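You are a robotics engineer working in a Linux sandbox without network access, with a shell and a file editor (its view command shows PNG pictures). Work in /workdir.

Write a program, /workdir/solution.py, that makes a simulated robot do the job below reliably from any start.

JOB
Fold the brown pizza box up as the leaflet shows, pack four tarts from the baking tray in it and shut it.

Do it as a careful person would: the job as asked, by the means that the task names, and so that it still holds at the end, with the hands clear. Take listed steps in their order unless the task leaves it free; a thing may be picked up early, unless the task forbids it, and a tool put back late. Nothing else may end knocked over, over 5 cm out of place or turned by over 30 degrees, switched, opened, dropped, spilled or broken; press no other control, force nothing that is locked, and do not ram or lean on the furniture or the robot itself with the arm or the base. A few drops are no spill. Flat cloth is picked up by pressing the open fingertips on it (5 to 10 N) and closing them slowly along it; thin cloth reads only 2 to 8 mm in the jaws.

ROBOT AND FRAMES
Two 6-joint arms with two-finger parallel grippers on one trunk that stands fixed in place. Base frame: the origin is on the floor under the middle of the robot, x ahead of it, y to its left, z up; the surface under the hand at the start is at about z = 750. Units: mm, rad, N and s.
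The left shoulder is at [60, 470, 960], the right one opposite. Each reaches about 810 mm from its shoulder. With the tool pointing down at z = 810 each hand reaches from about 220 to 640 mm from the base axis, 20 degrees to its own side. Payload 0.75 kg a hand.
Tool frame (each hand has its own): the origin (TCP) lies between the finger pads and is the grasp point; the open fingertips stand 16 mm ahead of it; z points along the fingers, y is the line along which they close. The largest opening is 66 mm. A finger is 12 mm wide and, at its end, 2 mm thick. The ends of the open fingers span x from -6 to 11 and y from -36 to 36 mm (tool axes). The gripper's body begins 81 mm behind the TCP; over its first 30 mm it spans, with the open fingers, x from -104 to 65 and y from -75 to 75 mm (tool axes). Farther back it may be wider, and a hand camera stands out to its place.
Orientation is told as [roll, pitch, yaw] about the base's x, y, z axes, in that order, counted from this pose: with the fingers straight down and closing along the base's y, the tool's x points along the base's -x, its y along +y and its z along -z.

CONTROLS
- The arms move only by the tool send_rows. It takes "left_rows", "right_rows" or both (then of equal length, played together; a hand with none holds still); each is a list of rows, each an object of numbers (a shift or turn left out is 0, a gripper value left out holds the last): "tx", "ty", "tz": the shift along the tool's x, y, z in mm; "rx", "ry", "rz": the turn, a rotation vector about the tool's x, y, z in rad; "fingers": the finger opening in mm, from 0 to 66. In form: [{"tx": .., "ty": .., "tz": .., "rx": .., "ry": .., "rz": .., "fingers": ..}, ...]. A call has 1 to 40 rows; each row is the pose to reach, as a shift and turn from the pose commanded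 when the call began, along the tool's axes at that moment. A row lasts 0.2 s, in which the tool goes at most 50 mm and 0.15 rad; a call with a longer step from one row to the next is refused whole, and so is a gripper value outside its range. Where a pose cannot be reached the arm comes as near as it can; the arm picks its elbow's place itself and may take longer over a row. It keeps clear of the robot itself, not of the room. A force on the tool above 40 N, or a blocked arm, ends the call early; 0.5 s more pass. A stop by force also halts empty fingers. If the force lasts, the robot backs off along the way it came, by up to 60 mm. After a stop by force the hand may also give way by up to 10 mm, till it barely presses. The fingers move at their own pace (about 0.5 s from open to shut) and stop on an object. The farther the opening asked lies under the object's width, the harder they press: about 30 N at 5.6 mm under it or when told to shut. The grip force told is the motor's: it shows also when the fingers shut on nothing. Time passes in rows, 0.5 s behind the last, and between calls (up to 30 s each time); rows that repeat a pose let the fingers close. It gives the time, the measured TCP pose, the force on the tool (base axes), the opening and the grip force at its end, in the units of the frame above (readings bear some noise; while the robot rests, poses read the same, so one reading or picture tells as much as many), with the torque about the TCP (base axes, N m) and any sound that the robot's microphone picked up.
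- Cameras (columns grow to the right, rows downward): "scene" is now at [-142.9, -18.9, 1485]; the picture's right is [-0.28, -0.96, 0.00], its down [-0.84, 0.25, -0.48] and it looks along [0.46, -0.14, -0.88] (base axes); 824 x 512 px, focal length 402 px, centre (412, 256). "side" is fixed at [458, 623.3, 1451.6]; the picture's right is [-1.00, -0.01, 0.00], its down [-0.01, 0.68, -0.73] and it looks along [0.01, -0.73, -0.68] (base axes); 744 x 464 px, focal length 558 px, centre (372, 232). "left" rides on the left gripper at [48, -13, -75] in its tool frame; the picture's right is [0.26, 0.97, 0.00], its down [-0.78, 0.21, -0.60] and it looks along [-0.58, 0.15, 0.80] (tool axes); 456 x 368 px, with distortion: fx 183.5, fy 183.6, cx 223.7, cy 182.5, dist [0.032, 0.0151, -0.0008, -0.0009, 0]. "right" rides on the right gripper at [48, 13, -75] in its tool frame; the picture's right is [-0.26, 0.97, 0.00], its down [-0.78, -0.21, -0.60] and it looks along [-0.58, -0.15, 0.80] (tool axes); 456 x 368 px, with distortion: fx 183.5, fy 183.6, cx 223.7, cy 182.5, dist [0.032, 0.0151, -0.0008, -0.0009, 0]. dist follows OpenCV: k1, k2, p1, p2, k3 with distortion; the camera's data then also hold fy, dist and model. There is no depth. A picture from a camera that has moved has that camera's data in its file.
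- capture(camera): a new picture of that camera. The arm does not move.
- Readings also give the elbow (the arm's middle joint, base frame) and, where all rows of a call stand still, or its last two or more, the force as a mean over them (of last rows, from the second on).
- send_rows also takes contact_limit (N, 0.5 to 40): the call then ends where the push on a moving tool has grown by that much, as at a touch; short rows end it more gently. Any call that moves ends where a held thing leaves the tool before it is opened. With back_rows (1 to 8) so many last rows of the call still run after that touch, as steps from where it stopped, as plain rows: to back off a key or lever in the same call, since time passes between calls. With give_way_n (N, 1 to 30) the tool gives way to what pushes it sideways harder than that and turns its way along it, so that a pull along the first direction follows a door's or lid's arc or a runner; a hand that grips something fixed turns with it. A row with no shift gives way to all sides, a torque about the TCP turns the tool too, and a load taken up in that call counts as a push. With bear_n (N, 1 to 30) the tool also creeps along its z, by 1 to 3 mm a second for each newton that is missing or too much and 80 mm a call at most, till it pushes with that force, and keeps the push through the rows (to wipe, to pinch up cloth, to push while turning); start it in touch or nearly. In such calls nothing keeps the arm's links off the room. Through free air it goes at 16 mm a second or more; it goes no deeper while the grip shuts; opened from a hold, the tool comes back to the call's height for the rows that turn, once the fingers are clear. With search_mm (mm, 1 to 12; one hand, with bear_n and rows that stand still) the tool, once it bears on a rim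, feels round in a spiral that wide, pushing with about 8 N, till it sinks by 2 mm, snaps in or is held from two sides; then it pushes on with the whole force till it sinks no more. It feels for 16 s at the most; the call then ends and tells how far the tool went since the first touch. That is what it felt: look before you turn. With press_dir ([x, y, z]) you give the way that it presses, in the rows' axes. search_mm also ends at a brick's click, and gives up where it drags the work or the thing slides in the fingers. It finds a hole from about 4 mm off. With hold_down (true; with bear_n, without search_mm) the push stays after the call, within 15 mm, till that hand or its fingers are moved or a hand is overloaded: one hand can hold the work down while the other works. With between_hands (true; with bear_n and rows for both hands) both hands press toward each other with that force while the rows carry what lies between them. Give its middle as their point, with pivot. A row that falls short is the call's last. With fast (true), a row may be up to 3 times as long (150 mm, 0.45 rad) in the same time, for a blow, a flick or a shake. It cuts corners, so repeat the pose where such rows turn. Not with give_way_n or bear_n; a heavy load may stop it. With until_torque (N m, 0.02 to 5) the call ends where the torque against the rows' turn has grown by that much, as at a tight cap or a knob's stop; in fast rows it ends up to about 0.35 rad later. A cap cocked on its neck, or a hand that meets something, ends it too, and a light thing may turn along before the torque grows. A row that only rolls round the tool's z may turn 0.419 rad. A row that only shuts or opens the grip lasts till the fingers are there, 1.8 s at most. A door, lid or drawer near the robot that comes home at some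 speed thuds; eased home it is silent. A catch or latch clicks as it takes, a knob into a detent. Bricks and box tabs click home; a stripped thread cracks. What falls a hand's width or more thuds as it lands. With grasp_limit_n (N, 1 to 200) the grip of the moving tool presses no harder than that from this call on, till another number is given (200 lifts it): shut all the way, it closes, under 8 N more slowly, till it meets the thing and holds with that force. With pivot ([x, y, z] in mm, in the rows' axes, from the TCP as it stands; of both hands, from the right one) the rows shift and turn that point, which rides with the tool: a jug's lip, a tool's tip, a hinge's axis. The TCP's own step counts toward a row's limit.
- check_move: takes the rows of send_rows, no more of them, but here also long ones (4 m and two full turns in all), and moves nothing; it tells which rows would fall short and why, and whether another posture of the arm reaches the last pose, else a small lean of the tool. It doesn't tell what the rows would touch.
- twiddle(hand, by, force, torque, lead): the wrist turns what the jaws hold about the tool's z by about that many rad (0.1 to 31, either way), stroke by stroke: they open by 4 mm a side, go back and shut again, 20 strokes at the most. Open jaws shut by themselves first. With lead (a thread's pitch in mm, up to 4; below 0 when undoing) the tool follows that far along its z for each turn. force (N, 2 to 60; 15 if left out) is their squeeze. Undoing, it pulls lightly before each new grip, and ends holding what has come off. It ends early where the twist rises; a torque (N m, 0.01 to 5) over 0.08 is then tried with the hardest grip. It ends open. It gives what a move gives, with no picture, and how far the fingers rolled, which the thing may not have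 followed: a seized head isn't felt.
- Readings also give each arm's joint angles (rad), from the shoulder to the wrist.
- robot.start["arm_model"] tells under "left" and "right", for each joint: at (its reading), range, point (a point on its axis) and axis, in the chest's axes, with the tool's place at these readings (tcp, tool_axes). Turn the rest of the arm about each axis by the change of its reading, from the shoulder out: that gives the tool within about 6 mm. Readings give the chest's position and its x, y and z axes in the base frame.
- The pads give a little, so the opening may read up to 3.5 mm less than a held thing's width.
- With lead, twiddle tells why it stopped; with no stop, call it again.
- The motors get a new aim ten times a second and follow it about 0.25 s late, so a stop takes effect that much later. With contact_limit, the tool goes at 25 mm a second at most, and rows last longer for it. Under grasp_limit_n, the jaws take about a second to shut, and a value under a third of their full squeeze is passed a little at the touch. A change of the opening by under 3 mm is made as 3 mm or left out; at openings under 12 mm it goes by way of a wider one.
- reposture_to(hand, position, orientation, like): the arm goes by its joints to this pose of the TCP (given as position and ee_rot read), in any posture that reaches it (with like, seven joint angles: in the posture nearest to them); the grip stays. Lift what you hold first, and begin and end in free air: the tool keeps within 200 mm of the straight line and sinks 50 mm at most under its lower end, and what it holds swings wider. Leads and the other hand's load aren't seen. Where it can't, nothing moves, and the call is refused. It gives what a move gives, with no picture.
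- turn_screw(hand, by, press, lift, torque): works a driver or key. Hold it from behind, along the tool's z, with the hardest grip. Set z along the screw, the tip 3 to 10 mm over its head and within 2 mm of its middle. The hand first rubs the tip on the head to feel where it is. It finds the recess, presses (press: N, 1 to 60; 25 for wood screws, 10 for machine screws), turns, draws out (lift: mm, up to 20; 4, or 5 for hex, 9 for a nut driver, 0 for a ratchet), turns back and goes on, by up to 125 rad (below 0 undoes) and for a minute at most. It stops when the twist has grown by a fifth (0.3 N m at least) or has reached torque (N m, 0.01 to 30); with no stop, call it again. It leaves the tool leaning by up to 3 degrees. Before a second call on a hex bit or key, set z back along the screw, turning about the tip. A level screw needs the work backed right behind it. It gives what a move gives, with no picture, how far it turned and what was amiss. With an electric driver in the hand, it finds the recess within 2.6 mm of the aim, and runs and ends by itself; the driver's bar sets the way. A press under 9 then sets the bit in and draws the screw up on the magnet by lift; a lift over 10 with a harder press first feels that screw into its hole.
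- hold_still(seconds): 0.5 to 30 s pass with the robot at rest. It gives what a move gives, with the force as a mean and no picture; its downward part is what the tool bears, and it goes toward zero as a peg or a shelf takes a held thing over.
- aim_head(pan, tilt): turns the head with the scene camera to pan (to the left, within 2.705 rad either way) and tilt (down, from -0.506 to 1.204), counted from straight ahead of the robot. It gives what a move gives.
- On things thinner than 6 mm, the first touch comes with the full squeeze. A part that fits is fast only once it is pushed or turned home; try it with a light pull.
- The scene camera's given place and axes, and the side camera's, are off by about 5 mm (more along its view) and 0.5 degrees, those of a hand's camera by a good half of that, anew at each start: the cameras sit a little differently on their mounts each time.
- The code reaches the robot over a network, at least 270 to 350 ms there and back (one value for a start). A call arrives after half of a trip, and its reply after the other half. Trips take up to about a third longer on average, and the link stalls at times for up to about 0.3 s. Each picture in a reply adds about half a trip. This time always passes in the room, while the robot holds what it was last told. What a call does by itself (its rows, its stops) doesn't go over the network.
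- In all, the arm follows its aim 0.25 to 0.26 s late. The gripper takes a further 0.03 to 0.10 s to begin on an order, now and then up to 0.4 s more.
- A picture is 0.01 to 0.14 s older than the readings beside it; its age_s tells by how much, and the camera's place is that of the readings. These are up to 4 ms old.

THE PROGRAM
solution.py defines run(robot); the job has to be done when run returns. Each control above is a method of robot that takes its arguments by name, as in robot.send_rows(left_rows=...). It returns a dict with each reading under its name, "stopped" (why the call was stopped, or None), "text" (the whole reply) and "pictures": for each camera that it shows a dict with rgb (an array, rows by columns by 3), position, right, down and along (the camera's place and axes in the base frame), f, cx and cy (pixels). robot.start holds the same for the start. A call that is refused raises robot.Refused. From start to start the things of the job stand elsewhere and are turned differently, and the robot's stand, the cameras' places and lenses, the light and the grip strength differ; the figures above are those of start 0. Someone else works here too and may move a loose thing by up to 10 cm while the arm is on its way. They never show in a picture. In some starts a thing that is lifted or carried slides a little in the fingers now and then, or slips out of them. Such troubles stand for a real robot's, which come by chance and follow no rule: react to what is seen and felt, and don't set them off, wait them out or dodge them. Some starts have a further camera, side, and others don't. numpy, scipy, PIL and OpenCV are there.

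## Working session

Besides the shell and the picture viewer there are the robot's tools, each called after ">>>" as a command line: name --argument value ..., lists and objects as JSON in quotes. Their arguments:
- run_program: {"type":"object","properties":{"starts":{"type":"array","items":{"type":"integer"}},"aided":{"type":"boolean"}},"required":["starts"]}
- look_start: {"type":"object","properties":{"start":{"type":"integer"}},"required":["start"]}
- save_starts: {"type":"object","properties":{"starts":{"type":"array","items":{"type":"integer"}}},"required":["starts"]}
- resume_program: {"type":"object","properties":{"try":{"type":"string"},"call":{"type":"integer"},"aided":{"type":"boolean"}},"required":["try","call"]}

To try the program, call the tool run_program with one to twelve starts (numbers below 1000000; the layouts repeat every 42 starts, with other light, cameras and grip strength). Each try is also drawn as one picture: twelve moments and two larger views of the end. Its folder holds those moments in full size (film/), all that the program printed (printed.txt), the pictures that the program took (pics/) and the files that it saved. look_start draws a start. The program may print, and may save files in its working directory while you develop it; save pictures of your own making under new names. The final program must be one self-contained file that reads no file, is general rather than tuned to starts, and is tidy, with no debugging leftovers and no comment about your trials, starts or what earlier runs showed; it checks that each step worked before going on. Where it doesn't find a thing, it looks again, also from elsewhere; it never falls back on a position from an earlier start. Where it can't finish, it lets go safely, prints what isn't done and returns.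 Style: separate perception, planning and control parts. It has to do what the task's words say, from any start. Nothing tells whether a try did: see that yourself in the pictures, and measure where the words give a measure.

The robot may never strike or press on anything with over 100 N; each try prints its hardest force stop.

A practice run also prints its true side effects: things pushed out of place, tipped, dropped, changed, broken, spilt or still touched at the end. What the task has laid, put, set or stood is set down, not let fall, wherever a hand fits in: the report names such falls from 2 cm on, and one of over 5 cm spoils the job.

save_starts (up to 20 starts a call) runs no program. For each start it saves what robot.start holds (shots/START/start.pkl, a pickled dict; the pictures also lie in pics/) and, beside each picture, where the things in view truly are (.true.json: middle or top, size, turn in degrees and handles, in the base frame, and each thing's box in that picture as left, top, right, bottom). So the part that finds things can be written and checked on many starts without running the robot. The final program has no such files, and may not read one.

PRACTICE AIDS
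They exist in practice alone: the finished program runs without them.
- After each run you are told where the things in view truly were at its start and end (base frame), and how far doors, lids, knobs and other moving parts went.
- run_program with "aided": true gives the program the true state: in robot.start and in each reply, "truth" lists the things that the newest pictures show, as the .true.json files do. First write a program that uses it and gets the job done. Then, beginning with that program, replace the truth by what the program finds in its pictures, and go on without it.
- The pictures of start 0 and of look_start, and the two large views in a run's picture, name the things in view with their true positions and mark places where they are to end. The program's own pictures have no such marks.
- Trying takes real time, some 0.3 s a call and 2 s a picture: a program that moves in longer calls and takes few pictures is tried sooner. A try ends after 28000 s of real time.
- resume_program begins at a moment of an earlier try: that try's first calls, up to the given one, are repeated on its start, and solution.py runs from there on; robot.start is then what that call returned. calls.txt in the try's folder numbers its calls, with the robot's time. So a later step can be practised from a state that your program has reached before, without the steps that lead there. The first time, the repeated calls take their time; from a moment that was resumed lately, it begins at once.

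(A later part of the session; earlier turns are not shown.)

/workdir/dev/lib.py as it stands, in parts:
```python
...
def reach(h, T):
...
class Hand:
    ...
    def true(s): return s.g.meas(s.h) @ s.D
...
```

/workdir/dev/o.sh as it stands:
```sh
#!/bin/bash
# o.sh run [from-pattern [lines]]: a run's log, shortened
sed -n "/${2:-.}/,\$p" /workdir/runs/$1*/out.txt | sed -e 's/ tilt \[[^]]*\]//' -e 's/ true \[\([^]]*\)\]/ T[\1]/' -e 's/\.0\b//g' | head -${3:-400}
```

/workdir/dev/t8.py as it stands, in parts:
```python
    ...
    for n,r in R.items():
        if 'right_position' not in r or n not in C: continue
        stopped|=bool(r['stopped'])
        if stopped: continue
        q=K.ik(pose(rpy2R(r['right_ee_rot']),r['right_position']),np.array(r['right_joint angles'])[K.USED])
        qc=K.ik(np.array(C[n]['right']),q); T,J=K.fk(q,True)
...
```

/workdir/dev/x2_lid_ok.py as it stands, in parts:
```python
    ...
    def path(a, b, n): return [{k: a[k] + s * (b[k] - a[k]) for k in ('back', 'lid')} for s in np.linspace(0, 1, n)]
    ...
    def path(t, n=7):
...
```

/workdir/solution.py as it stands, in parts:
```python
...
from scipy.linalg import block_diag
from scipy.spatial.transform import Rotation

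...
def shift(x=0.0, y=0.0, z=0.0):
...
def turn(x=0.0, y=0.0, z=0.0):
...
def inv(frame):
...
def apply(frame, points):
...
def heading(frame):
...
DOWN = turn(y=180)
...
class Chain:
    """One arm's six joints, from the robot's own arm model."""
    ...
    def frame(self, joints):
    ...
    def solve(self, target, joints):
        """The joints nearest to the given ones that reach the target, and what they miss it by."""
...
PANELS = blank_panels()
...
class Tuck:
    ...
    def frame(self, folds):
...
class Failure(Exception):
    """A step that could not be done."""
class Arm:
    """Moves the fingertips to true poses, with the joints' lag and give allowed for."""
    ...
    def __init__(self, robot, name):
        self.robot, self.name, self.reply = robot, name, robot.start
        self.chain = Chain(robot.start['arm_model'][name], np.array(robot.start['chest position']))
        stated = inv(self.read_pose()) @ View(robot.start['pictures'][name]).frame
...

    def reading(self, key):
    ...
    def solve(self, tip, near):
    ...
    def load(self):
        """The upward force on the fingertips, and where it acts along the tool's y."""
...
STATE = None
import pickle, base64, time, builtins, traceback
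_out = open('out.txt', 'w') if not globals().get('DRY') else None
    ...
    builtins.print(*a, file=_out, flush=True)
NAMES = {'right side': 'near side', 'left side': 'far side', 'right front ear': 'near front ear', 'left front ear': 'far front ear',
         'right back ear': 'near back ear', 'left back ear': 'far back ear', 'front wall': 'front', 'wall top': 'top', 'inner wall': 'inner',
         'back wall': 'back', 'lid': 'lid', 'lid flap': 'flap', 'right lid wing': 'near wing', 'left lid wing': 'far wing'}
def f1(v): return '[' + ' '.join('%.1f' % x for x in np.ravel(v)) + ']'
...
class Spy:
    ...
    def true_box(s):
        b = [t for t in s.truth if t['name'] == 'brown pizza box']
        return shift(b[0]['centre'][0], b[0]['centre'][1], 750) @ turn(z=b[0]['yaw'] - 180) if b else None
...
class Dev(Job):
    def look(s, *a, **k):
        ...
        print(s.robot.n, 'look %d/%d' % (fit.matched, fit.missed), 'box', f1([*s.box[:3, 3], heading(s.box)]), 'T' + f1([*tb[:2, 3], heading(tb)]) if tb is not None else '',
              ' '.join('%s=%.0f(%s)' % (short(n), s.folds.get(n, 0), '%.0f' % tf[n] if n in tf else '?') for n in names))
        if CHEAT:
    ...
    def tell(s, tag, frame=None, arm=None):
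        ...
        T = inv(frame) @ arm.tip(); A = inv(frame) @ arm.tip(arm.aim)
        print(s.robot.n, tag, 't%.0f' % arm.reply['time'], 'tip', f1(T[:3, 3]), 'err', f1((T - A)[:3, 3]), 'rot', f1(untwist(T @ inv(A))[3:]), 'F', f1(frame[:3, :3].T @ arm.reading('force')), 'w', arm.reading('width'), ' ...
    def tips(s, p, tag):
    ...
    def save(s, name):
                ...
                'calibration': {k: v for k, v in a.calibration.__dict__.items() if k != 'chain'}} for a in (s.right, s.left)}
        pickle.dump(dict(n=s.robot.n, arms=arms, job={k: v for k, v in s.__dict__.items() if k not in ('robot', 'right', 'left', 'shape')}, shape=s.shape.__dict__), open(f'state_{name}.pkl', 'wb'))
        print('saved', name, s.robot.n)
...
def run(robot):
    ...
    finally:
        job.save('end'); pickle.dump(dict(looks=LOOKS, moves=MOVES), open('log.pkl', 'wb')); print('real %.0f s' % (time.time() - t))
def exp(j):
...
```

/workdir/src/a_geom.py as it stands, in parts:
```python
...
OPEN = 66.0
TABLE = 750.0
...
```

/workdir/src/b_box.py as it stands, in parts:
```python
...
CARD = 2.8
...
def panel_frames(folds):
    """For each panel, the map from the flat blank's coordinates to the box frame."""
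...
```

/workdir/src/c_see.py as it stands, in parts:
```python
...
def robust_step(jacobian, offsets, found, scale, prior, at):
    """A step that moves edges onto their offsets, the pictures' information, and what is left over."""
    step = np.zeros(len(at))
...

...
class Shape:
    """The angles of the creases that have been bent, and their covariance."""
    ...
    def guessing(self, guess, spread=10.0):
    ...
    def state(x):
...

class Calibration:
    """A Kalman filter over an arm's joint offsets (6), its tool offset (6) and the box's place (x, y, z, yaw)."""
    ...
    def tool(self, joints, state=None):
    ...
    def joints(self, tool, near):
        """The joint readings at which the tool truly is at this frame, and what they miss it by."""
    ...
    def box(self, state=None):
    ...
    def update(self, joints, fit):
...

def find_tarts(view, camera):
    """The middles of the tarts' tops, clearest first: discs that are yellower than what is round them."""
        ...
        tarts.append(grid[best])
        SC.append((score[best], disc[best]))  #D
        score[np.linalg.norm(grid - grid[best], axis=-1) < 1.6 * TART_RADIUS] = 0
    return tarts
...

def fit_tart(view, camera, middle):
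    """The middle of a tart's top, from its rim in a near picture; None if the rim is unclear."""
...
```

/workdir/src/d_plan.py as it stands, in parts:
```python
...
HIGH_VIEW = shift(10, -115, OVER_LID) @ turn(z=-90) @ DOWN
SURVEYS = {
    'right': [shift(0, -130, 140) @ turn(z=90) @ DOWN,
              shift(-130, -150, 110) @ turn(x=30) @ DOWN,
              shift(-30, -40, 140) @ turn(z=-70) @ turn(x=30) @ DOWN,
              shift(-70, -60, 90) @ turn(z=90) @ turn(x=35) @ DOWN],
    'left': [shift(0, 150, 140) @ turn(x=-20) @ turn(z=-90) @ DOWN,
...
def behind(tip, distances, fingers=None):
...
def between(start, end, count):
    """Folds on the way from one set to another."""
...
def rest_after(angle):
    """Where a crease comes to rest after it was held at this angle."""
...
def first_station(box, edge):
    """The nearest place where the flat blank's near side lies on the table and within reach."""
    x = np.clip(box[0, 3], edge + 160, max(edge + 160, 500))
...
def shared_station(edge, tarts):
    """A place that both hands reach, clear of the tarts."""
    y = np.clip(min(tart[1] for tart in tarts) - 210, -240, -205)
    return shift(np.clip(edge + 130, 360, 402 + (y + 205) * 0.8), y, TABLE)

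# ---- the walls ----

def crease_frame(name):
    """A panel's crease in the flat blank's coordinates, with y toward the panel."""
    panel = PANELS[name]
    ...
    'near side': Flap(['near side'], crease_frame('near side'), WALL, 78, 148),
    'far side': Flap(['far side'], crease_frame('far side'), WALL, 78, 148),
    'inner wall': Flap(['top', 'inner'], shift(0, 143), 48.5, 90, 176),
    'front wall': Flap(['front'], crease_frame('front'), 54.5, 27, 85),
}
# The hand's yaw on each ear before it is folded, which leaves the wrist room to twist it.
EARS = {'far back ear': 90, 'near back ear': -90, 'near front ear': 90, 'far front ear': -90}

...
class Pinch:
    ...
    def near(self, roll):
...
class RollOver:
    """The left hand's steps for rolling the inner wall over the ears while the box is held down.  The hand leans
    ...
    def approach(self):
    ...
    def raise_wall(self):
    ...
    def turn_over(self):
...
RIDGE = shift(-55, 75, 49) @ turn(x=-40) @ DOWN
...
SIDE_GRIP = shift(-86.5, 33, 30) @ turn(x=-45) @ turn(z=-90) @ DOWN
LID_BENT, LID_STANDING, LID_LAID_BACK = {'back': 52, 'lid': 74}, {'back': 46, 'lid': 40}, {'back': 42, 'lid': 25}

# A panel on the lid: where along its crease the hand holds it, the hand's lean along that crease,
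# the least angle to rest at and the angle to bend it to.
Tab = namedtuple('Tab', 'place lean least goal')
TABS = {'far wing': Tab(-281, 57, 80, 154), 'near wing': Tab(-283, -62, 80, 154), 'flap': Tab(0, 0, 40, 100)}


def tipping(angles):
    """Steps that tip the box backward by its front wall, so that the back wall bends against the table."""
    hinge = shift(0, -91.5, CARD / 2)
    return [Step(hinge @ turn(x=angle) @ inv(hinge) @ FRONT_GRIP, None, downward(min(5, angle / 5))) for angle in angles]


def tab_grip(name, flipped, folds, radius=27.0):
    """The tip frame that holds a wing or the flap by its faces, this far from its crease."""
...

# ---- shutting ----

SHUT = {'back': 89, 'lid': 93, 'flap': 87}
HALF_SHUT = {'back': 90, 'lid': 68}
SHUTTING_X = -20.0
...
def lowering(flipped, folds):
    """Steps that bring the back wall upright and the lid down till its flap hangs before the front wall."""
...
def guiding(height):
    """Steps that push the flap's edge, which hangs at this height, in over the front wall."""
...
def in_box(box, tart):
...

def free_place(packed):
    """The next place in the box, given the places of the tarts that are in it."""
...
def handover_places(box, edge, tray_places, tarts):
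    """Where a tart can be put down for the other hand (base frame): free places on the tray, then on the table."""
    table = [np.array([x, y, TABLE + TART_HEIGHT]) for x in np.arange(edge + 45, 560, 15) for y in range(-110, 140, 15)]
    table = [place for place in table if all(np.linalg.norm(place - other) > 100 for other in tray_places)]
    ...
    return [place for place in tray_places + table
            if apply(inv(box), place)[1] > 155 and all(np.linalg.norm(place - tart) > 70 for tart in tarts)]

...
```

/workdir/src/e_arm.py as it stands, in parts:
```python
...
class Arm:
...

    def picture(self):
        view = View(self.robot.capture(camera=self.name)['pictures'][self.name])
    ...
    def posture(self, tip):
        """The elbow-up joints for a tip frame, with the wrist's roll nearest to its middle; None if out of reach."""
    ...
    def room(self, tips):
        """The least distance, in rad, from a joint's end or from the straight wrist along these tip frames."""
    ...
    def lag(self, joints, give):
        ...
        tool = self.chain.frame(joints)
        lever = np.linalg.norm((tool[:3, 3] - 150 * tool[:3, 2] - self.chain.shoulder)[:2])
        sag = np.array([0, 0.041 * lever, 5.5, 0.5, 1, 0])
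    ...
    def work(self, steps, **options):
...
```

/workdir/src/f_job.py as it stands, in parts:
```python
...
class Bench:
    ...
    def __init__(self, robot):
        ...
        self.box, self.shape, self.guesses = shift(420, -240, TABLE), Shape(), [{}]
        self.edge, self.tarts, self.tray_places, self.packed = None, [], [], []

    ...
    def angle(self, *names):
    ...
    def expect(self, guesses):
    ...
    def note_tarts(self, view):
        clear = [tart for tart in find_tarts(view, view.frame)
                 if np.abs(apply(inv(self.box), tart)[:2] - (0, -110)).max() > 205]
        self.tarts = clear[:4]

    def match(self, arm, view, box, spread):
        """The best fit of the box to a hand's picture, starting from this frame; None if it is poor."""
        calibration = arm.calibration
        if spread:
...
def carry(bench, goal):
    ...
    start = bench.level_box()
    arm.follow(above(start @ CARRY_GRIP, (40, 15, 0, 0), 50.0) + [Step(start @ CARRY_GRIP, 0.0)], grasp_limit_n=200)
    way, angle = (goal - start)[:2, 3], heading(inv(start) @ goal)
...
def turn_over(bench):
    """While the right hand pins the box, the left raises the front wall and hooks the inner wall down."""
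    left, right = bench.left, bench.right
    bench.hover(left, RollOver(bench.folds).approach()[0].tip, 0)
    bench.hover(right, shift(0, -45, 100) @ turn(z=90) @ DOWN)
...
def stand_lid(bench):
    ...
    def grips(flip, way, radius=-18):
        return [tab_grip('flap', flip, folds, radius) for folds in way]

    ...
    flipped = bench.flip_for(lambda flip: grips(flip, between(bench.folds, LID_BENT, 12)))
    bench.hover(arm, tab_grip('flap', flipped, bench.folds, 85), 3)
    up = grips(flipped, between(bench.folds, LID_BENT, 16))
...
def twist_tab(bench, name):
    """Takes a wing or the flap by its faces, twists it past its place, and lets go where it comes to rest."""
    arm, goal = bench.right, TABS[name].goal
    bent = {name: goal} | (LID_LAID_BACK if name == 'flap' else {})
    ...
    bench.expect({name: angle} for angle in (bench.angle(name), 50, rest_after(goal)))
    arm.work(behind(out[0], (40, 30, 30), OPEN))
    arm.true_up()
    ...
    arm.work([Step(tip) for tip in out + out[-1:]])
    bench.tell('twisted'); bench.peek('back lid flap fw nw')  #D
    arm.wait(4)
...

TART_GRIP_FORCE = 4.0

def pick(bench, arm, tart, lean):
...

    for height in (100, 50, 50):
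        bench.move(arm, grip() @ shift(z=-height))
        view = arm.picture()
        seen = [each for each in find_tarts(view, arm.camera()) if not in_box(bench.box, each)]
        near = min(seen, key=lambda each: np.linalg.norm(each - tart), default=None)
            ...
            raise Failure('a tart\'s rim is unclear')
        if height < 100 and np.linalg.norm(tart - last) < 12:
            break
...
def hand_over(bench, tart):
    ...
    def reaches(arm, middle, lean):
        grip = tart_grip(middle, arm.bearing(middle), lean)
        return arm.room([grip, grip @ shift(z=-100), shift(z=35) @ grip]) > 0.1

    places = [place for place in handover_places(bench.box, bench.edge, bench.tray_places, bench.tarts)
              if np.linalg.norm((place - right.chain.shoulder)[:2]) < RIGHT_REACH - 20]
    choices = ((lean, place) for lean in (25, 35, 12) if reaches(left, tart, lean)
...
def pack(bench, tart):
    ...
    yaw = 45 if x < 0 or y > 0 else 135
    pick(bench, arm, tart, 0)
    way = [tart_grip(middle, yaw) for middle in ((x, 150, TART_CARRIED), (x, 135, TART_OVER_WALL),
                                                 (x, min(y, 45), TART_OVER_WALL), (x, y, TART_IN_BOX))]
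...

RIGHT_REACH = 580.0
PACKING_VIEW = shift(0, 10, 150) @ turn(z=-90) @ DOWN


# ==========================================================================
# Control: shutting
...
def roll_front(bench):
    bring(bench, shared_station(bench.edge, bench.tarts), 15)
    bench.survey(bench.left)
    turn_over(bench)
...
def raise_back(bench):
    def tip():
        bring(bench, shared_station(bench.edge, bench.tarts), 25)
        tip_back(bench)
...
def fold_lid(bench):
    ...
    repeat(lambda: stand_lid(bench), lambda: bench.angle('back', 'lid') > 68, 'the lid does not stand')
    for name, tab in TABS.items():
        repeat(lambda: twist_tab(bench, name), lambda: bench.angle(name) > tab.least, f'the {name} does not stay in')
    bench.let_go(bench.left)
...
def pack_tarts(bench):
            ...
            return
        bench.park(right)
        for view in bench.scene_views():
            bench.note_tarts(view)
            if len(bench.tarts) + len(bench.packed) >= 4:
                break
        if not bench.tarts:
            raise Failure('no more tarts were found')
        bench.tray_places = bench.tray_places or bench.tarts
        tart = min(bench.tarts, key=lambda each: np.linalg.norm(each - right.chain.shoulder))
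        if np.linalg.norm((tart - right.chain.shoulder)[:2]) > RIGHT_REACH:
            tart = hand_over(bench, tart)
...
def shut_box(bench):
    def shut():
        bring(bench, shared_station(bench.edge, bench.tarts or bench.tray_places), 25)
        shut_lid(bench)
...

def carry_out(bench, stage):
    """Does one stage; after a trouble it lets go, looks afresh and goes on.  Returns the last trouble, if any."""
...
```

```bash
cd /workdir && python3 - <<'EOF'
s=open('src/f_job.py').read()
def rep(a,b,n=1):
    global s
    assert s.count(a)>=1, a
    s=s.replace(a,b)
rep('''        clear = [tart for tart in find_tarts(view, view.frame)
                 if np.abs(apply(inv(self.box), tart)[:2] - (0, -110)).max() > 205]
        self.tarts = clear[:4]
''','''        self.tarts = [tart for tart in find_tarts(view, view.frame) if beside_box(self.box, tart)][:4]

    def find_loose_tarts(self):
        for view in self.scene_views():
            self.note_tarts(view)
            if len(self.tarts) + len(self.packed) >= 4:
                return
            self.park(self.right)
        if not self.tarts:
            raise Failure('no more tarts were found')
''')
rep('''        bench.park(right)
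        for view in bench.scene_views():
            bench.note_tarts(view)
            if len(bench.tarts) + len(bench.packed) >= 4:
                break
        if not bench.tarts:
            raise Failure('no more tarts were found')
''','''        bench.find_loose_tarts()
''')
rep("    left, right = bench.left, bench.right\n    count_packed(bench)","    right = bench.right\n    count_packed(bench)")
rep("if not in_box(bench.box, each)]","if beside_box(bench.box, each)]")
rep('''

RIGHT_REACH = 580.0
PACKING_VIEW = shift(0, 10, 150) @ turn(z=-90) @ DOWN
''','')
rep("TART_GRIP_FORCE = 4.0","TART_GRIP_FORCE, RIGHT_REACH = 4.0, 580.0")
rep("    bring(bench, shared_station(bench.edge, bench.tarts), 15)\n","    bench.find_loose_tarts()\n    bench.station = shared_station(bench.edge, bench.tarts)\n    bring(bench, bench.station, 15)\n")
rep("shared_station(bench.edge, bench.tarts), 25","bench.station, 25")
rep("shared_station(bench.edge, bench.tarts or bench.tray_places), 25","bench.station, 25")
rep("        self.edge, self.tarts, self.tray_places, self.packed = None, [], [], []","        self.edge, self.station, self.tarts, self.tray_places, self.packed = None, None, [], [], []")
open('src/f_job.py','w').write(s)
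s=open('src/d_plan.py').read()
rep("SURVEYS = {","PACKING_VIEW = shift(-10, 0, 150) @ turn(z=60) @ DOWN\nSURVEYS = {")
rep('''def free_place''','''def beside_box(box, tart):
    x, y, _ = apply(inv(box), tart)
    return y > 105 or (y > -60 and abs(x) > 105)


def free_place''')
open('src/d_plan.py','w').write(s)
s=open('src/c_see.py').read()
rep("        SC.append((score[best], disc[best]))  #D\n","        SC.append(round(float(score[best]), 2))  #D\n")
open('src/c_see.py','w').write(s)
EOF
cp dev/harness.py dev/harness_old.py; cp dev/dry.py dev/dry_old.py
cat > dev/harness.py <<'EOF'
import pickle, base64, time, builtins, traceback
_out = open('out.txt', 'w') if not globals().get('DRY') else None
def print(*a):
    builtins.print(*a, file=_out, flush=True)
NAMES = {'right side': 'near side', 'left side': 'far side', 'right front ear': 'near front ear', 'left front ear': 'far front ear',
         'right back ear': 'near back ear', 'left back ear': 'far back ear', 'front wall': 'front', 'wall top': 'top', 'inner wall': 'inner',
         'back wall': 'back', 'lid': 'lid', 'lid flap': 'flap', 'right lid wing': 'near wing', 'left lid wing': 'far wing'}
def f1(v): return '[' + ' '.join('%.1f' % x for x in np.ravel(v)) + ']'
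def f0(v): return '[' + ' '.join('%.0f' % x for x in np.ravel(v)) + ']'
def short(n): return ''.join(w[0] for w in n.split()) if ' ' in n else n
SC, LOOKS, SEEN = [], [], set()
class Spy:
    def __init__(s, robot, n):
        s.robot, s.n, s.start, s.truth, s.Refused, s.last = robot, n, robot.start, robot.start.get('truth', []), robot.Refused, robot.start
    def __getattr__(s, name):
        f = getattr(s.robot, name)
        def call(**k):
            r = f(**k); s.n += 1
            if r.get('truth') and r.get('pictures'): s.truth = r['truth']
            s.last = r
            for line in r['text'].split('\n'):
                if ('heard' in line or 'short' in line) and name != 'capture': print('   TEXT', s.n, line[:200])
            return r
        return call
    def true_folds(s):
        return {NAMES.get(t['name'][16:], t['name']): t['now'] for t in s.truth if 'now' in t}
    def true_box(s):
        b = [t for t in s.truth if t['name'] == 'brown pizza box']
        return shift(b[0]['centre'][0], b[0]['centre'][1], 750) @ turn(z=b[0]['yaw'] - 180) if b else None
    def true_tarts(s): return [np.array(t['centre']) for t in s.truth if t['name'] == 'tart']
def xyh(b): return f0([*b[:2, 3], heading(b)]) if b is not None else ''
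class Dev(Bench):
    def look(s, arm, spread=8.0):
        before = dict(box=s.box, shape=dict(s.shape.__dict__), cal=pickle.dumps(arm.calibration.__dict__ | {'chain': None}), guesses=s.guesses, spread=spread, joints=arm.joints(), arm=arm.name, width=arm.reading('width'))
        folds = dict(s.folds)
        try:
            fit = Bench.look(s, arm, spread)
        finally:
            LOOKS.append(dict(before, n=s.robot.n, pic=s.robot.last['pictures'].get(arm.name), truth=s.robot.true_folds(), tbox=s.robot.true_box(), after=(s.box, dict(s.folds)), mount=arm.calibration.mount))
        tf = s.robot.true_folds()
        names = [n for n in PANELS if abs(s.folds.get(n, 0) - tf.get(n, s.folds.get(n, 0))) > 7 or abs(s.folds.get(n, 0) - folds.get(n, 0)) > 3]
        print(s.robot.n, 'look%s %d/%d s%.0f' % (arm.name[0].upper(), fit.matched, fit.missed, fit.surprise), xyh(s.box), 'z%.0f' % (s.box[2, 3] - 750), 'T' + xyh(s.robot.true_box()),
              ' '.join('%s=%.0f(%s)' % (short(n), s.folds.get(n, 0), '%.0f' % tf[n] if n in tf else '?') for n in names))
        return fit
    def peek(s, tag='', cam='right'):
        if not PEEK: return
        s.robot.capture(camera=cam)
        print(s.robot.n, 'peek', xyh(s.robot.true_box()), ' '.join('%s=%.0f' % (short(n), v) for n, v in sorted(s.robot.true_folds().items()) if abs(v - s.folds.get(n, 0)) > 7 or short(n) in tag.split()))
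    def tell(s, tag, box=None, arm=None):
        if box is not None: return print(s.robot.n, tag, xyh(box), 'T' + xyh(s.robot.true_box()))
        arm = arm or s.right; frame = s.box if arm.box is None else arm.box
        T = inv(frame) @ arm.tip(); A = inv(frame) @ arm.tip(arm.aim)
        print(s.robot.n, tag, 'tip', f0(T[:3, 3]), 'err', f0((T - A)[:3, 3]), 'F', f0(frame[:3, :3].T @ arm.reading('force')), 'w%.0f g%.0f' % (arm.reading('width'), arm.reading('grasp_force')))
    def tips(s, p, tag):
        R = s.right; C = R.box @ p.crease; T = inv(C) @ R.tip(); w = R.reading('width')
        a, b = apply(T, [(0, -p.sign * w / 2, 0), (0, p.sign * w / 2, 0)])
        print(s.robot.n, tag, 'in', f0(a[1:]), '/%.0f' % p.inset, 'out', f0(b[1:]), 'w%.0f g%.0f' % (w, R.reading('grasp_force')), 'F', f0(C[:3, :3].T @ R.reading('force')))
    def tell_tart(s, arm, near, tart):
        T = s.robot.true_tarts()
        print(s.robot.n, 'tart', arm.name, f0(near[:2]), None if tart is None else f1(tart[:2]), 'T' + f0(min(T, key=lambda t: np.linalg.norm(t - near))) if T else '', SC[-6:]); SC.clear()
    def tell_packed(s):
        b = s.robot.true_box()
        print(s.robot.n, 'packed', *[f0(t[:2]) for t in s.packed], SC[-6:], 'T', *[f0(apply(inv(b), t)) for t in s.robot.true_tarts() if b is not None]); SC.clear()
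    def tell_trouble(s, e):
        print(s.robot.n, 'TROUBLE', str(e)[:150], ' < '.join('%s:%d' % (f.name, f.lineno) for f in traceback.extract_tb(e.__traceback__)[::-1] if f.name not in ('carry_out', 'repeat', '<lambda>', 'send', 'follow', 'work')))
        s.peek('', 'scene'); s.troubles = getattr(s, 'troubles', 0) + 1
        if s.troubles >= MAX_TROUBLES: raise KeyboardInterrupt
    def save(s, name):
        arms = {a.name: {k: v for k, v in a.__dict__.items() if k not in ('robot', 'chain', 'calibration', 'reply', 'other')} | {'reply': {k: v for k, v in a.reply.items() if k not in ('pictures', 'truth', 'arm_model', 'text')}, 'chain': a.chain.__dict__,
                'calibration': {k: v for k, v in a.calibration.__dict__.items() if k != 'chain'}} for a in (s.right, s.left)}
        pickle.dump(dict(n=s.robot.n, time=s.robot.last['time'], arms=arms, job={k: v for k, v in s.__dict__.items() if k not in ('robot', 'right', 'left', 'shape', 'troubles')}, shape=s.shape.__dict__), open(f'state_{name}.pkl', 'wb'))
PEEK, MAX_TROUBLES, LAST = True, 4, 99
def exp(bench):
    for number in range(getattr(bench, 'stage', 0), min(len(STAGES), LAST + 1)):
        bench.stage = number; bench.save(number); name, stage = STAGES[number]
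        print('== stage', number, name, 'call', bench.robot.n, 't%.0f' % bench.robot.last['time'])
        if carry_out(bench, stage):
            builtins.print('FAILED', name); print('FAILED', name); return
    bench.stage = number + 1; bench.save(number + 1); print('== DONE call', bench.robot.n, 't%.0f' % bench.robot.last['time']); bench.peek('back lid flap', 'scene')
def run(robot):
    if STATES:
        sts = [pickle.loads(base64.b64decode(b)) for b in STATES]
        st = min(sts, key=lambda st: abs(st['time'] - robot.start['time']) + np.linalg.norm(np.subtract(st['arms']['right']['reply']['right_position'], robot.start['right_position'])))
        spy = Spy(robot, st['n']); job = Dev.__new__(Dev); job.__dict__.update(st['job']); job.robot = spy; job.shape = Shape(**st['shape'])
        for name, d in st['arms'].items():
            a = Arm.__new__(Arm); a.__dict__.update(d); a.robot = spy
            a.chain = Chain.__new__(Chain); a.chain.__dict__.update(d['chain'])
            a.calibration = Calibration.__new__(Calibration); a.calibration.__dict__.update(d['calibration'], chain=a.chain)
            setattr(job, name, a)
        job.right.other, job.left.other = job.left, job.right
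    else:
        job = Dev(Spy(robot, 0))
    t = time.time()
    try:
        exp(job)
    except KeyboardInterrupt:
        print('GAVE UP')
    except Failure as e:
        print('FAILURE', e, ' < '.join('%s:%d' % (f.name, f.lineno) for f in traceback.extract_tb(e.__traceback__)[::-1]))
    except Exception as e:
        print(traceback.format_exc()); builtins.print('CRASH', e)
    finally:
        job.save('end'); pickle.dump(dict(looks=LOOKS), open('log.pkl', 'wb')); print('real %.0f s' % (time.time() - t))
EOF
cat > dev/build.py <<'EOF'
"""build.py: the final program.  build.py dev [extra.py] [RUN_startN:stage ...] [NAME=VALUE ...]: with the harness."""
import sys, glob, base64, pickle, py_compile, time, re
text = ''.join(open(p).read() for p in sorted(glob.glob('/workdir/src/*.py')))
if len(sys.argv) > 1:
    states, extra = [], ''
    for a in sys.argv[2:]:
        if a.endswith('.py'): extra += open(a).read()
        elif '=' in a: extra += a + '\n'
        else:
            run, name = a.split(':'); d = glob.glob(f'/workdir/runs/{run}')[0]; blob = open(f'{d}/state_{name}.pkl', 'rb').read()
            states.append(base64.b64encode(blob)); print('resume', d.split('/')[-1], 'call', pickle.loads(blob)['n'])
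    text += f'\nSTATES = {states!r}\n' + open('/workdir/dev/harness.py').read() + extra
else:
    text = ''.join(l for l in text.splitlines(True) if not l.rstrip().endswith('#D'))
open('/workdir/solution.py', 'w').write(text)
py_compile.compile('/workdir/solution.py', doraise=True); print(time.strftime('%H:%M'))
EOF
cat > dev/dry.py <<'EOF'
"""Dry run of solution.py (dev build) against a kinematic stand-in to catch slips of the pen and poses out of reach."""
import pickle, sys, numpy as np, json, glob, os
g = {'DRY': 1}; exec(open('/workdir/solution.py').read(), g); shift, turn, apply, inv = (g[k] for k in ('shift', 'turn', 'apply', 'inv'))
S = sys.argv[1]; st = pickle.load(open('/workdir/shots/%s/start.pkl' % S, 'rb'))
truth = [t for f in glob.glob('/workdir/shots/%s/pics/*.true.json' % S) for t in json.load(open(f))['things']]
loose = [np.array([*p, 774.0]) for p in np.unique([t['centre'][:2] for t in truth if t['name'] == 'tart'], axis=0)]
rng = np.random.default_rng(int(S)); least = {}
class Fake:
    class Refused(Exception): pass
    def __init__(s):
        s.start = dict(st, truth=truth); s.t = 0; s.r = dict(s.start)
        s.K = {h: g['Chain'](st['arm_model'][h], np.array(st['chest position'])) for h in ('left', 'right')}
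        s.q = {h: s.K[h].zero.copy() for h in s.K}; s.cmd = {h: s.K[h].tool for h in s.K}; s.w = {h: 66. for h in s.K}; s.tart = False
        if g.get('STATES'):
            for h, d in pickle.loads(g['base64'].b64decode(g['STATES'][0]))['arms'].items():
                s.K[h].__dict__.update(d['chain']); s.q[h] = d['aim']; s.cmd[h] = d['sent'] if d['sent'] is not None else s.K[h].tool
    def reply(s):
        r = dict(s.r, stopped=None, text='click', time=s.t)
        for h in s.K:
            T = s.cmd[h]; r[h + '_position'] = T[:3, 3]; r[h + '_ee_rot'] = g['Rotation'].from_matrix((T @ g['DOWN'])[:3, :3]).as_euler('xyz')
            r[h + '_joint angles'] = np.insert(s.q[h], 2, 0); r[h + '_width'] = max(s.w[h], 50 * s.tart)
        return r
    def go(s, h, T):
        s.cmd[h] = T; s.q[h], miss = s.K[h].solve(T, s.q[h]); lo, hi = s.K[h].limits.T
        if miss > 1 or (s.q[h] < lo).any() or (s.q[h] > hi).any() or s.q[h][2] < 0.35 or abs(s.q[h][4]) < 0.1:
            where = ' '.join(f.name for f in g['traceback'].extract_stack() if f.filename == '<string>' and f.name not in ('run', 'exp', 'carry_out', 'call', 'send', 'follow', 'work', 'repeat', '<lambda>'))
            if where not in least: print(S, '!! edge', h, np.round(s.q[h], 2), '%.0f' % miss, where)
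            least[where] = 1
    def reposture_to(s, hand, position, orientation):
        s.go(hand, g['pose'](g['Rotation'].from_euler('xyz', orientation).as_matrix() @ g['DOWN'][:3, :3], position)); s.t += 1.5; return s.reply()
    def send_rows(s, **k):
        if 'grasp_limit_n' in k: s.tart = k['grasp_limit_n'] < 6
        for h in s.K:
            rows = k.get(h + '_rows'); A = s.cmd[h]; L = A
            for row in rows or []:
                T = A @ g['twist']([row['tx'], row['ty'], row['tz'], *np.degrees([row['rx'], row['ry'], row['rz']])])
                d = g['untwist'](g['inv'](L) @ T); assert np.linalg.norm(d[:3]) <= 50 and np.linalg.norm(d[3:]) <= 8.59, d
                assert 0 <= row.get('fingers', 0) <= 66, row
                s.go(h, T); L = T; s.w[h] = row.get('fingers', s.w[h]); s.t += .2
        s.t += .9; return s.reply()
    def capture(s, camera): s.t += .4; return s.reply()
    def hold_still(s, seconds): s.t += seconds; return s.reply()
    def aim_head(s, **k): return s.reply()
def look(s, arm, spread=8):
    s.robot.capture(camera='right'); s.shape = s.shape.guessing(s.guesses[-1]); s.guesses = [{}]; arm.box = s.box; return g['Fit'](0, 0, 0, 99, 0, 0)
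B = g['Bench']; B.look = look
B.note_tarts = lambda s, view: setattr(s, 'tarts', list(loose))
g['find_tarts'] = lambda v, c: loose + inside
g['fit_tart'] = lambda v, c, m: m
inside = []
_put, _pick = g['put'], g['pick']
def pick(bench, arm, tart, lean):
    _pick(bench, arm, tart, lean); loose[:] = [t for t in loose if np.linalg.norm(t - tart) > 9]; arm.bench = bench
def put(arm, way):
    _put(arm, way); t = (way[-1] @ shift(z=-14))[:3, 3]; (inside if arm.name == 'right' else loose).append(t); del arm.bench
    if len(sys.argv) > 2: print('put', arm.name, t.round())
g['put'], g['pick'] = put, pick
_p = g['print']
g['print'] = lambda *a: _p(S, *a) if len(sys.argv) > 2 or any(k in str(x) for x in a for k in ('Traceback', 'FAIL', 'TROUBLE')) else None
g['Arm'].correct_push = lambda *a: False
g['Arm'].load = lambda s: (15.0, 0.0)
g['Dev'].save = lambda *a: 0
_init = g['Calibration'].__init__
def init(s, *a):
    _init(s, *a); s.state[:6] = rng.normal(size=6) * [0.3, .5, 1, 2, 2, 2]
g['Calibration'].__init__ = init
os.chdir('/tmp'); f = Fake(); g['run'](f); print(S, 'sim time %.0f' % f.t)
EOF
python3 dev/build.py dev && nproc && time python3 dev/dry.py 0
```

```text
23:54
2
0 243 TROUBLE a pose is out of the right arm's reach route:1144 < travel:1160 < move:1216 < hover:1294 < twist_tab:1577 < fold_lid:1792
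0 252 TROUBLE a pose is out of the right arm's reach route:1144 < travel:1160 < move:1215 < hover:1294 < carry:1346 < bring:1366 < fold_lid:1788
0 260 TROUBLE a pose is out of the right arm's reach route:1144 < travel:1160 < move:1215 < hover:1294 < carry:1346 < bring:1366 < fold_lid:1788
0 269 TROUBLE a pose is out of the right arm's reach route:1144 < travel:1160 < move:1215 < hover:1294 < carry:1346 < bring:1366 < fold_lid:1788
0 sim time 575
real	0m7.739s
user	0m6.941s
sys	0m0.674s
```

```bash
cd /workdir && wc -l src/*.py && cat > dev/t22.py <<'EOF'
import pickle, sys, numpy as np, glob
g = {'SC': []}; exec(''.join(open(p).read() for p in sorted(glob.glob('/workdir/src/*.py'))), g); globals().update(g)
class Rb: start = pickle.load(open('/workdir/shots/0/start.pkl', 'rb'))
R, L = Arm(Rb, 'right'), Arm(Rb, 'left')
print(R.chain.limits.round(2).T)
def rooms(arm, tips):
    j = arm.posture(tips[0])
    if j is None: return None
    out = []
    for t in tips:
        j, miss = arm.solve(t, j); lo, hi = arm.chain.limits.T
        out.append(np.r_[np.minimum(j - lo, hi - j), j[2] - .3, j[4] - .15, 1 - miss])
    out = np.min(out, 0); return '%.2f/%d' % (out.min(), out.argmin())
F = {'back': 46, 'lid': 40}
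for x, y in ((360, -205), (380, -205), (402, -205), (360, -240), (374, -240), (402, -240)):
    B = shift(x, y, 750); print(x, y)
    for n in TABS:
        bent = {n: TABS[n].goal} | (LID_LAID_BACK if n == 'flap' else {})
        print('  ', n, [rooms(R, [B @ tab_grip(n, f, F) @ shift(z=-50)] + [B @ tab_grip(n, f, s) for s in between(F, bent, 16)]) for f in (0, 1)], end='')
    print('\n   stand', [rooms(R, [B @ tab_grip('flap', f, {'back': 35, 'lid': -4}, 85)] + [B @ tab_grip('flap', f, s, -18) for s in between({'back': 35, 'lid': -4}, LID_BENT, 12)]) for f in (0, 1)],
          'tip', rooms(R, [B @ s.tip for s in tipping(np.linspace(0, 96, 12))]), 'lower', [rooms(R, [B @ s.tip for s in lowering(f, F)]) for f in (0, 1)])
    ro = RollOver({'front': 34, 'top': 30, 'inner': 62})
    print('   L roll', rooms(L, [B @ s.tip for s in ro.approach() + ro.raise_wall() + ro.turn_over()]), 'ridge', rooms(L, [B @ RIDGE]), 'side', rooms(L, [B @ SIDE_GRIP]), 'horn', rooms(L, [B @ s.tip for s in guiding(75)]), 'surv', [rooms(L, [B @ v]) for v in SURVEYS['left']])
EOF
python3 dev/t22.py
```

```text
  138 src/a_geom.py
   89 src/b_box.py
  380 src/c_see.py
  339 src/d_plan.py
  222 src/e_arm.py
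  685 src/f_job.py
 1853 total
[[-3.05 -1.82  0.03 -3.05 -1.83 -3.05]
 [ 3.05  1.22  3.11  3.05  2.2   3.05]]
360 -205
   far wing [None, None]   near wing ['0.49/2', '-0.08/5']   flap ['0.23/4', '0.23/4']
   stand ['-1.02/5', '0.50/4'] tip 0.42/4 lower ['0.56/7', None]
   L roll 0.25/7 ridge 0.36/7 side 0.26/7 horn 0.32/1 surv ['0.47/1', '0.45/1', '0.51/1']
380 -205
   far wing [None, None]   near wing ['0.52/2', '-0.06/5']   flap ['0.23/4', '0.23/4']
   stand ['-0.98/5', '0.49/4'] tip 0.42/4 lower ['0.58/7', None]
   L roll 0.27/1 ridge 0.34/1 side 0.25/1 horn 0.28/1 surv ['0.42/1', '0.41/1', '0.47/1']
402 -205
   far wing [None, None]   near wing ['0.55/4', '-0.04/5']   flap ['0.22/5', '0.23/4']
   stand ['-0.94/5', '0.46/4'] tip 0.42/1 lower ['0.61/7', None]
   L roll 0.22/1 ridge 0.30/1 side 0.21/1 horn 0.22/1 surv ['0.34/1', '0.35/1', '0.42/1']
360 -240
   far wing [None, None]   near wing ['0.43/2', '-0.00/5']   flap ['0.15/5', '0.30/4']
   stand ['-1.00/5', '0.44/4'] tip 0.38/4 lower ['0.60/7', None]
   L roll 0.16/1 ridge 0.26/1 side 0.15/1 horn 0.19/1 surv ['0.30/1', '0.27/1', '0.39/1']
374 -240
   far wing [None, None]   near wing ['0.45/2', '0.01/5']   flap ['0.14/5', '0.30/4']
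   stand ['-0.97/5', '0.44/4'] tip 0.37/4 lower ['0.62/7', None]
   L roll 0.12/1 ridge 0.23/1 side 0.12/1 horn 0.15/1 surv ['0.24/6', '0.23/1', '0.36/1']
402 -240
   far wing [None, None]   near wing ['0.51/2', '0.03/5']   flap ['0.12/5', '0.30/4']
   stand ['-0.92/5', '0.42/4'] tip 0.37/4 lower ['0.65/7', None]
   L roll -0.02/1 ridge 0.17/1 side 0.06/1 horn 0.04/1 surv [None, None, '0.28/1']
```

```bash
cd /workdir && dev/o.sh 045 . 24 | cut -c1-160; python3 - <<'EOF'
exec(open('dev/t22.py').read().split("F = {")[0])
np.set_printoptions(precision=2, suppress=True, linewidth=200)
log = pickle.load(open('runs/045_start0/log.pkl','rb'))
for m in log['moves'][:16]: print(m['n'], m['arm'], m['aim'])
print(pickle.load(open('runs/045_start0/state_end.pkl','rb'))['arms']['right']['calibration']['state'])
B = shift(390,-205,750)
for F in ({'back': 46, 'lid': 40},{'back': 46, 'lid': 50}):
  for f in (0,1):
    print(F, f)
    for a in (0, 40, 80, 120, 154):
        t = B @ tab_grip('far wing', f, F | {'far wing': a})
        sols = set()
        for j4 in (-1.5, 0, 1.5):
          for j6 in (-2.5,-1,1,2.5):
            j, miss = R.solve(t, np.array([.5,.5,1.5,j4,1.2,j6]))
            if miss<.5 and j[2]>0 and j[4]>0: sols.add(tuple(((j+np.pi)%(2*np.pi)-np.pi).round(2)))
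        print('  ', a, [np.array(s) for s in sols])
EOF
```

```text
501 look 135/14 box [387.7 -213.4 750.9 -1.4] T[379 -207 -1] 
503 gripped t1026 tip [89.2 -114.9 183.1] err [-1.4 0.1 2.1] rot [0.2 -0.5 -0.3] F [2.4 2.3 -0.1] w 2.1 g 18.4
504 peek back lid flap fw nw [379 -207 -1] back=46 fw=72 flap=-1 lid=38
505 twisted 137 t1030 tip [60.4 -123.2 182.2] err [-1.7 -0.9 2] rot [0.4 -0.4 -0.8] F [3.9 3.3 0.5] w 2.1 g 18.5
506 peek back lid flap fw nw [379 -207 -1] fw=136 flap=-1 lid=39 nw=78
507 twisted 146 t1032 tip [57.8 -126.4 181.4] err [-1.9 -1.1 1.6] rot [0.3 -0.4 -0.6] F [3.8 0.9 0.5] w 2.1 g 18.9
508 peek back lid flap fw nw [379 -207 -1] fw=144 flap=-2 lid=39 nw=78
509 twisted 154 t1034 tip [56.4 -130.7 181.1] err [-1.4 -2.1 1.8] rot [0.9 -0.3 -1.8] F [3 1.9 1.1] w 2.1 g 19.3
510 peek back lid flap fw nw [379 -206 -1] fw=150 flap=-10 lid=38 nw=78
512 peek back lid flap fw nw [379 -206 -1] fw=150 flap=-10 lid=38 nw=78
514 peek back lid flap fw nw [379 -206 -1] back=43 fw=89 flap=-1 lid=38
517 look 117/11 box [388.7 -215.3 750.6 -0.9] T[379 -206 -1] back=48(43) lid=33(38) fw=90(?)
518 peek back lid flap fw nw [379 -206 -1] back=43 flap=-1 lid=38 nw=78
saved fw2 518
521 look 283/22 box [387.9 -215.8 750.1 -0.9] T[379 -206 -1] lid=33(38)
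523 gripped t1064 tip [-86.3 -123.1 181.5] err [0.4 -1.2 -1.1] rot [-0.2 0.3 -0.2] F [1.1 0.2 1.1] w 2.1 g 18.5
524 peek back lid flap fw nw [379 -206 -1] back=43 flap=-1 lid=38 nw=80
525 twisted 139 t1068 tip [-63.2 -128.5 182.2] err [-1.7 2.3 1.1] rot [0.6 0.5 0.9] F [-2.9 0.2 -1.6] w 2.1 g 18.6
526 peek back lid flap fw nw [381 -205 0] back=46 fw=89 flap=-1 lid=34 nw=136
527 twisted 147 t1070 tip [-60.7 -131.6 182] err [-1.3 1.9 1.4] rot [0.6 0.5 1.1] F [-3.2 -0.9 -0.7] w 2.1 g 19.2
528 peek back lid flap fw nw [382 -205 0] back=46 fw=89 flap=-5 lid=34 nw=143
529 twisted 154 t1072 tip [-58.7 -135.1 181] err [-1 1.4 0.9] rot [0.6 0.6 1.7] F [-3.8 -0.5 -0.4] w 2.4 g 18.6
530 peek back lid flap fw nw [382 -205 0] back=46 fw=89 flap=-11 lid=34 nw=149
532 peek back lid flap fw nw [383 -204 0] back=46 fw=89 flap=-11 lid=33 nw=150
[[-3.05 -1.82  0.03 -3.05 -1.83 -3.05]
 [ 3.05  1.22  3.11  3.05  2.2   3.05]]
499 right [ 0.44  0.55  0.85 -0.15  2.02  2.26]
500 right [ 0.47  0.63  0.93 -0.22  1.98  2.31]
502 right [ 0.46  0.6   1.04 -0.21  1.9   2.32]
503 right [ 0.44  0.57  1.18 -0.21  1.79  2.33]
505 right [ 0.54  0.09  1.92 -0.47  1.03  1.59]
507 right [ 0.52  0.04  2.   -0.48  0.92  1.47]
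509 right [ 0.5  -0.01  2.07 -0.47  0.82  1.32]
513 right [ 0.54  0.43  1.27 -0.31  1.72  2.09]
515 right [ 0.54  0.42  1.09 -0.32  1.89  2.02]
516 right [0.37 0.01 1.6  0.08 1.57 1.95]
519 right [ 0.79 -0.14  1.82 -0.21  1.69 -0.94]
520 right [ 0.79 -0.11  1.95 -0.21  1.53 -0.89]
522 right [ 0.76 -0.12  2.02 -0.21  1.45 -0.91]
523 right [ 0.73 -0.1   2.1  -0.22  1.35 -0.9 ]
525 right [ 0.42  0.16  1.82  0.09  1.61 -0.33]
527 right [ 0.38  0.17  1.81  0.13  1.62 -0.25]
[   0.95   -0.04   -0.14   -4.36   -1.95    1.16    0.37   -0.03    2.81   -0.22   -0.23    0.6   390.57 -214.62  750.24   -1.02]
{'back': 46, 'lid': 40} 0
   0 [array([ 0.21,  0.86,  0.72,  0.2 ,  2.11, -2.9 ])]
   40 [array([ 0.38,  0.82,  0.76, -0.13,  2.07,  2.77])]
   80 [array([ 0.53,  0.57,  1.2 , -0.37,  1.71,  2.28])]
   120 [array([ 0.61,  0.28,  1.68, -0.55,  1.25,  1.86])]
   154 [array([ 0.56,  0.04,  2.02, -0.6 ,  0.81,  1.4 ])]
{'back': 46, 'lid': 40} 1
   0 [array([0.21, 0.9 , 0.65, 0.2 , 2.14, 0.25])]
   40 [array([ 0.38,  0.86,  0.7 , -0.13,  2.1 , -0.37])]
   80 [array([ 0.54,  0.59,  1.18, -0.37,  1.72, -0.85])]
   120 [array([ 0.63,  0.28,  1.69, -0.55,  1.25, -1.26])]
   154 [array([ 0.58,  0.04,  2.04, -0.62,  0.81, -1.71])]
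{'back': 46, 'lid': 50} 0
   0 [array([ 0.3 ,  0.97,  0.5 ,  0.1 ,  2.24, -2.77])]
   40 [array([ 0.47,  1.  ,  0.48, -0.26,  2.26,  2.83])]
   80 [array([ 0.62,  0.71,  1.04, -0.49,  1.87,  2.34])]
   120 [array([ 0.71,  0.41,  1.55, -0.65,  1.41,  1.93])]
   154 [array([ 0.69,  0.16,  1.91, -0.73,  1.  ,  1.5 ])]
{'back': 46, 'lid': 50} 1
   0 [array([0.3 , 1.05, 0.37, 0.1 , 2.3 , 0.38]), array([0.3 , 1.22, 0.02, 0.13, 2.48, 0.41])]
   40 [array([ 0.47,  1.21,  0.07, -0.32,  2.45, -0.39]), array([ 0.47,  1.09,  0.32, -0.28,  2.33, -0.33])]
   80 [array([ 0.63,  0.74,  1.01, -0.49,  1.87, -0.79])]
   120 [array([ 0.73,  0.42,  1.56, -0.65,  1.41, -1.2 ])]
   154 [array([ 0.71,  0.16,  1.93, -0.74,  1.  , -1.61])]
```

```bash
cd /workdir && cat > dev/ed.py <<'EOF'
import glob
def rep(a, b, count=1):
    hits = [p for p in sorted(glob.glob('/workdir/src/*.py')) if a in open(p).read()]
    assert len(hits) == 1, (len(hits), a)
    s = open(hits[0]).read(); assert count == 0 or s.count(a) == count, (s.count(a), a)
    open(hits[0], 'w').write(s.replace(a, b))
def between(a, b, new):
    hits = [p for p in sorted(glob.glob('/workdir/src/*.py')) if a in open(p).read()]
    assert len(hits) == 1, (len(hits), a)
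    s = open(hits[0]).read(); i = s.index(a); j = s.index(b, i + 1) if b else len(s)
    open(hits[0], 'w').write(s[:i] + new + s[j:])
EOF
python3 - <<'EOF'
import sys; sys.path.insert(0,'dev')
from ed import *
between("    y = np.clip(min(tart[1] for tart in tarts) - 210","\n\n\n# ---- the walls",'''    x = np.clip(edge + 100, 365, 402)
    return shift(x, np.clip(min(tart[1] for tart in tarts) - 210, -213 - 0.75 * (402 - x), -205), TABLE)''')
between("# A panel on the lid:","\n\n\ndef tipping",'''# Twists of a panel on the lid, best first: where along its crease the hand holds it,
# the hand's lean along that crease and the angle to bend it to.
Twist = namedtuple('Twist', 'name place lean goal')
TWISTS = {'far wing': [Twist('far wing', -281, 57, 154), Twist('far wing', -279, 74, 120)],
          'near wing': [Twist('near wing', -283, -62, 154)],
          'flap': [Twist('flap', 0, 0, 100)]}
LEAST_REST = {'far wing': 80, 'near wing': 80, 'flap': 40}''')
between("def tab_grip","\n\n\n# ---- shutting",'''def tab_grip(how, flipped, folds, radius=27.0):
    """The tip frame that holds a wing or the flap by its faces, this far from its crease."""
    crease = panel_frames(folds)['lid'] @ shift(0, how.place) @ crease_frame(how.name) @ shift(z=CARD / 2)
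    return (crease @ turn(x=folds.get(how.name, 0.0) - 90) @ shift(z=radius) @ turn(y=how.lean)
            @ DOWN @ turn(z=180 * flipped))


def twisting(how, flipped, folds):
    """Tip frames that bend a wing or the flap, and those that bring it back to where it rests."""
    bent = {how.name: how.goal} | (LID_LAID_BACK if how.name == 'flap' else {})
    rested = between(folds, bent, 11)[1] | {how.name: rest_after(how.goal)}
    return [[tab_grip(how, flipped, each) for each in way]
            for way in (between(folds, bent, 24), between(folds | bent, rested, 10))]''')
rep("return [tab_grip('flap', flip, folds, radius) for folds in way]","return [tab_grip(TWISTS['flap'][0], flip, folds, radius) for folds in way]")
rep("bench.hover(arm, tab_grip('flap', flipped, bench.folds, 85), 3)","bench.hover(arm, grips(flipped, [bench.folds], 85)[0], 3)")
between("    arm, goal = bench.right, TABS[name].goal","    arm.work(behind(out[0], (40, 30, 30), OPEN))",'''    def room(choice):
        out, _ = twisting(*choice, bench.folds)
        return min(arm.room([bench.box @ tip for tip in [out[0] @ shift(z=-45)] + out[::3] + out[-1:]]), 0.1)

    arm = bench.right
    how, flipped = max(((how, flip) for how in TWISTS[name] for flip in (False, True)), key=room)
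    bench.hover(arm, tab_grip(how, flipped, bench.folds) @ shift(z=-45), 3)
    out, back = twisting(how, flipped, bench.folds)
    bench.expect({name: angle} for angle in (bench.angle(name), 50, rest_after(how.goal)))
''')
rep("behind(out[0], (40, 30, 30), OPEN)","behind(out[0], (38, 30, 30), OPEN)")
rep('''    for name, tab in TABS.items():
        repeat(lambda: twist_tab(bench, name), lambda: bench.angle(name) > tab.least, f'the {name} does not stay in')''','''    for name, least in LEAST_REST.items():
        repeat(lambda: twist_tab(bench, name), lambda: bench.angle(name) > least, f'the {name} does not stay in', 4)''')
EOF
python3 dev/build.py dev && (for s in 0 2 4 6 8 10 12 14 16 18; do python3 dev/dry.py $s; done & for s in 1 3 5 7 9 11 13 15 17 19; do python3 dev/dry.py $s; done; wait) 2>&1 | cut -c1-200
```

```text
23:55
1 sim time 918
0 sim time 902
2 sim time 884
3 sim time 919
4 sim time 889
5 sim time 881
6 sim time 801
7 sim time 882
8 sim time 894
9 sim time 915
10 sim time 907
11 sim time 878
12 sim time 856
13 sim time 874
14 sim time 880
15 sim time 905
17 298 TROUBLE a tart is out of reach hand_over:1667 < pack_tarts:1819
16 sim time 858
17 314 TROUBLE a tart is out of reach hand_over:1667 < pack_tarts:1819
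17 330 TROUBLE a tart is out of reach hand_over:1667 < pack_tarts:1819
17 346 TROUBLE a tart is out of reach hand_over:1667 < pack_tarts:1819
17 sim time 749
18 sim time 922
19 sim time 877
```

```bash
cd /workdir && python3 - <<'EOF'
import sys; sys.path.insert(0,'dev')
from ed import *
rep("np.arange(edge + 45, 560, 15) for y in range(-110, 140, 15)]","np.arange(edge + 35, 560, 10) for y in range(-110, 140, 10)]")
rep("apply(inv(box), place)[1] > 155","apply(inv(box), place)[1] > 148")
rep("TART_GRIP_FORCE, RIGHT_REACH = 4.0, 580.0","TART_GRIP_FORCE, UPRIGHT_REACH, RIGHT_REACH = 4.0, 565.0, 612.0")
rep("np.linalg.norm((place - right.chain.shoulder)[:2]) < RIGHT_REACH - 20]","right.distance(place) < RIGHT_REACH - 15]")
rep("np.linalg.norm((tart - right.chain.shoulder)[:2]) > RIGHT_REACH","right.distance(tart) > RIGHT_REACH")
rep("key=lambda each: np.linalg.norm(each - right.chain.shoulder))","key=right.distance)")
rep("    pick(bench, arm, tart, 0)\n","    pick(bench, arm, tart, max(arm.distance(tart) - UPRIGHT_REACH, 0) / 3.5)\n")
rep("    def picture(self):","    def distance(self, point):\n        return np.linalg.norm((point - self.chain.shoulder)[:2])\n\n    def picture(self):")
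rep("lever = np.linalg.norm((tool[:3, 3] - 150 * tool[:3, 2] - self.chain.shoulder)[:2])","lever = self.distance(tool[:3, 3] - 150 * tool[:3, 2])")
rep("for height in (100, 50, 50):","for height in (85, 50, 50):")
rep("if height < 100 and","if height < 85 and")
rep("grip @ shift(z=-100), shift(z=35) @ grip]) > 0.1","grip @ shift(z=-85), shift(z=35) @ grip]) > 0.1")
EOF
python3 dev/build.py dev && (for s in 4 6 12 14; do python3 dev/dry.py $s; done & for s in 16 17 18 3; do python3 dev/dry.py $s; done; wait) 2>&1 | cut -c1-200; python3 dev/dry.py 17 v | grep put
```

```text
00:00
4 sim time 865
16 sim time 853
6 sim time 801
17 sim time 888
12 sim time 855
18 sim time 920
14 sim time 856
3 sim time 918
put right [ 339. -230.  773.]
put left [389.  21. 774.]
put right [ 401. -230.  773.]
put left [389.  21. 774.]
put right [ 401. -169.  773.]
put left [389.  21. 774.]
put right [ 339. -169.  773.]
```

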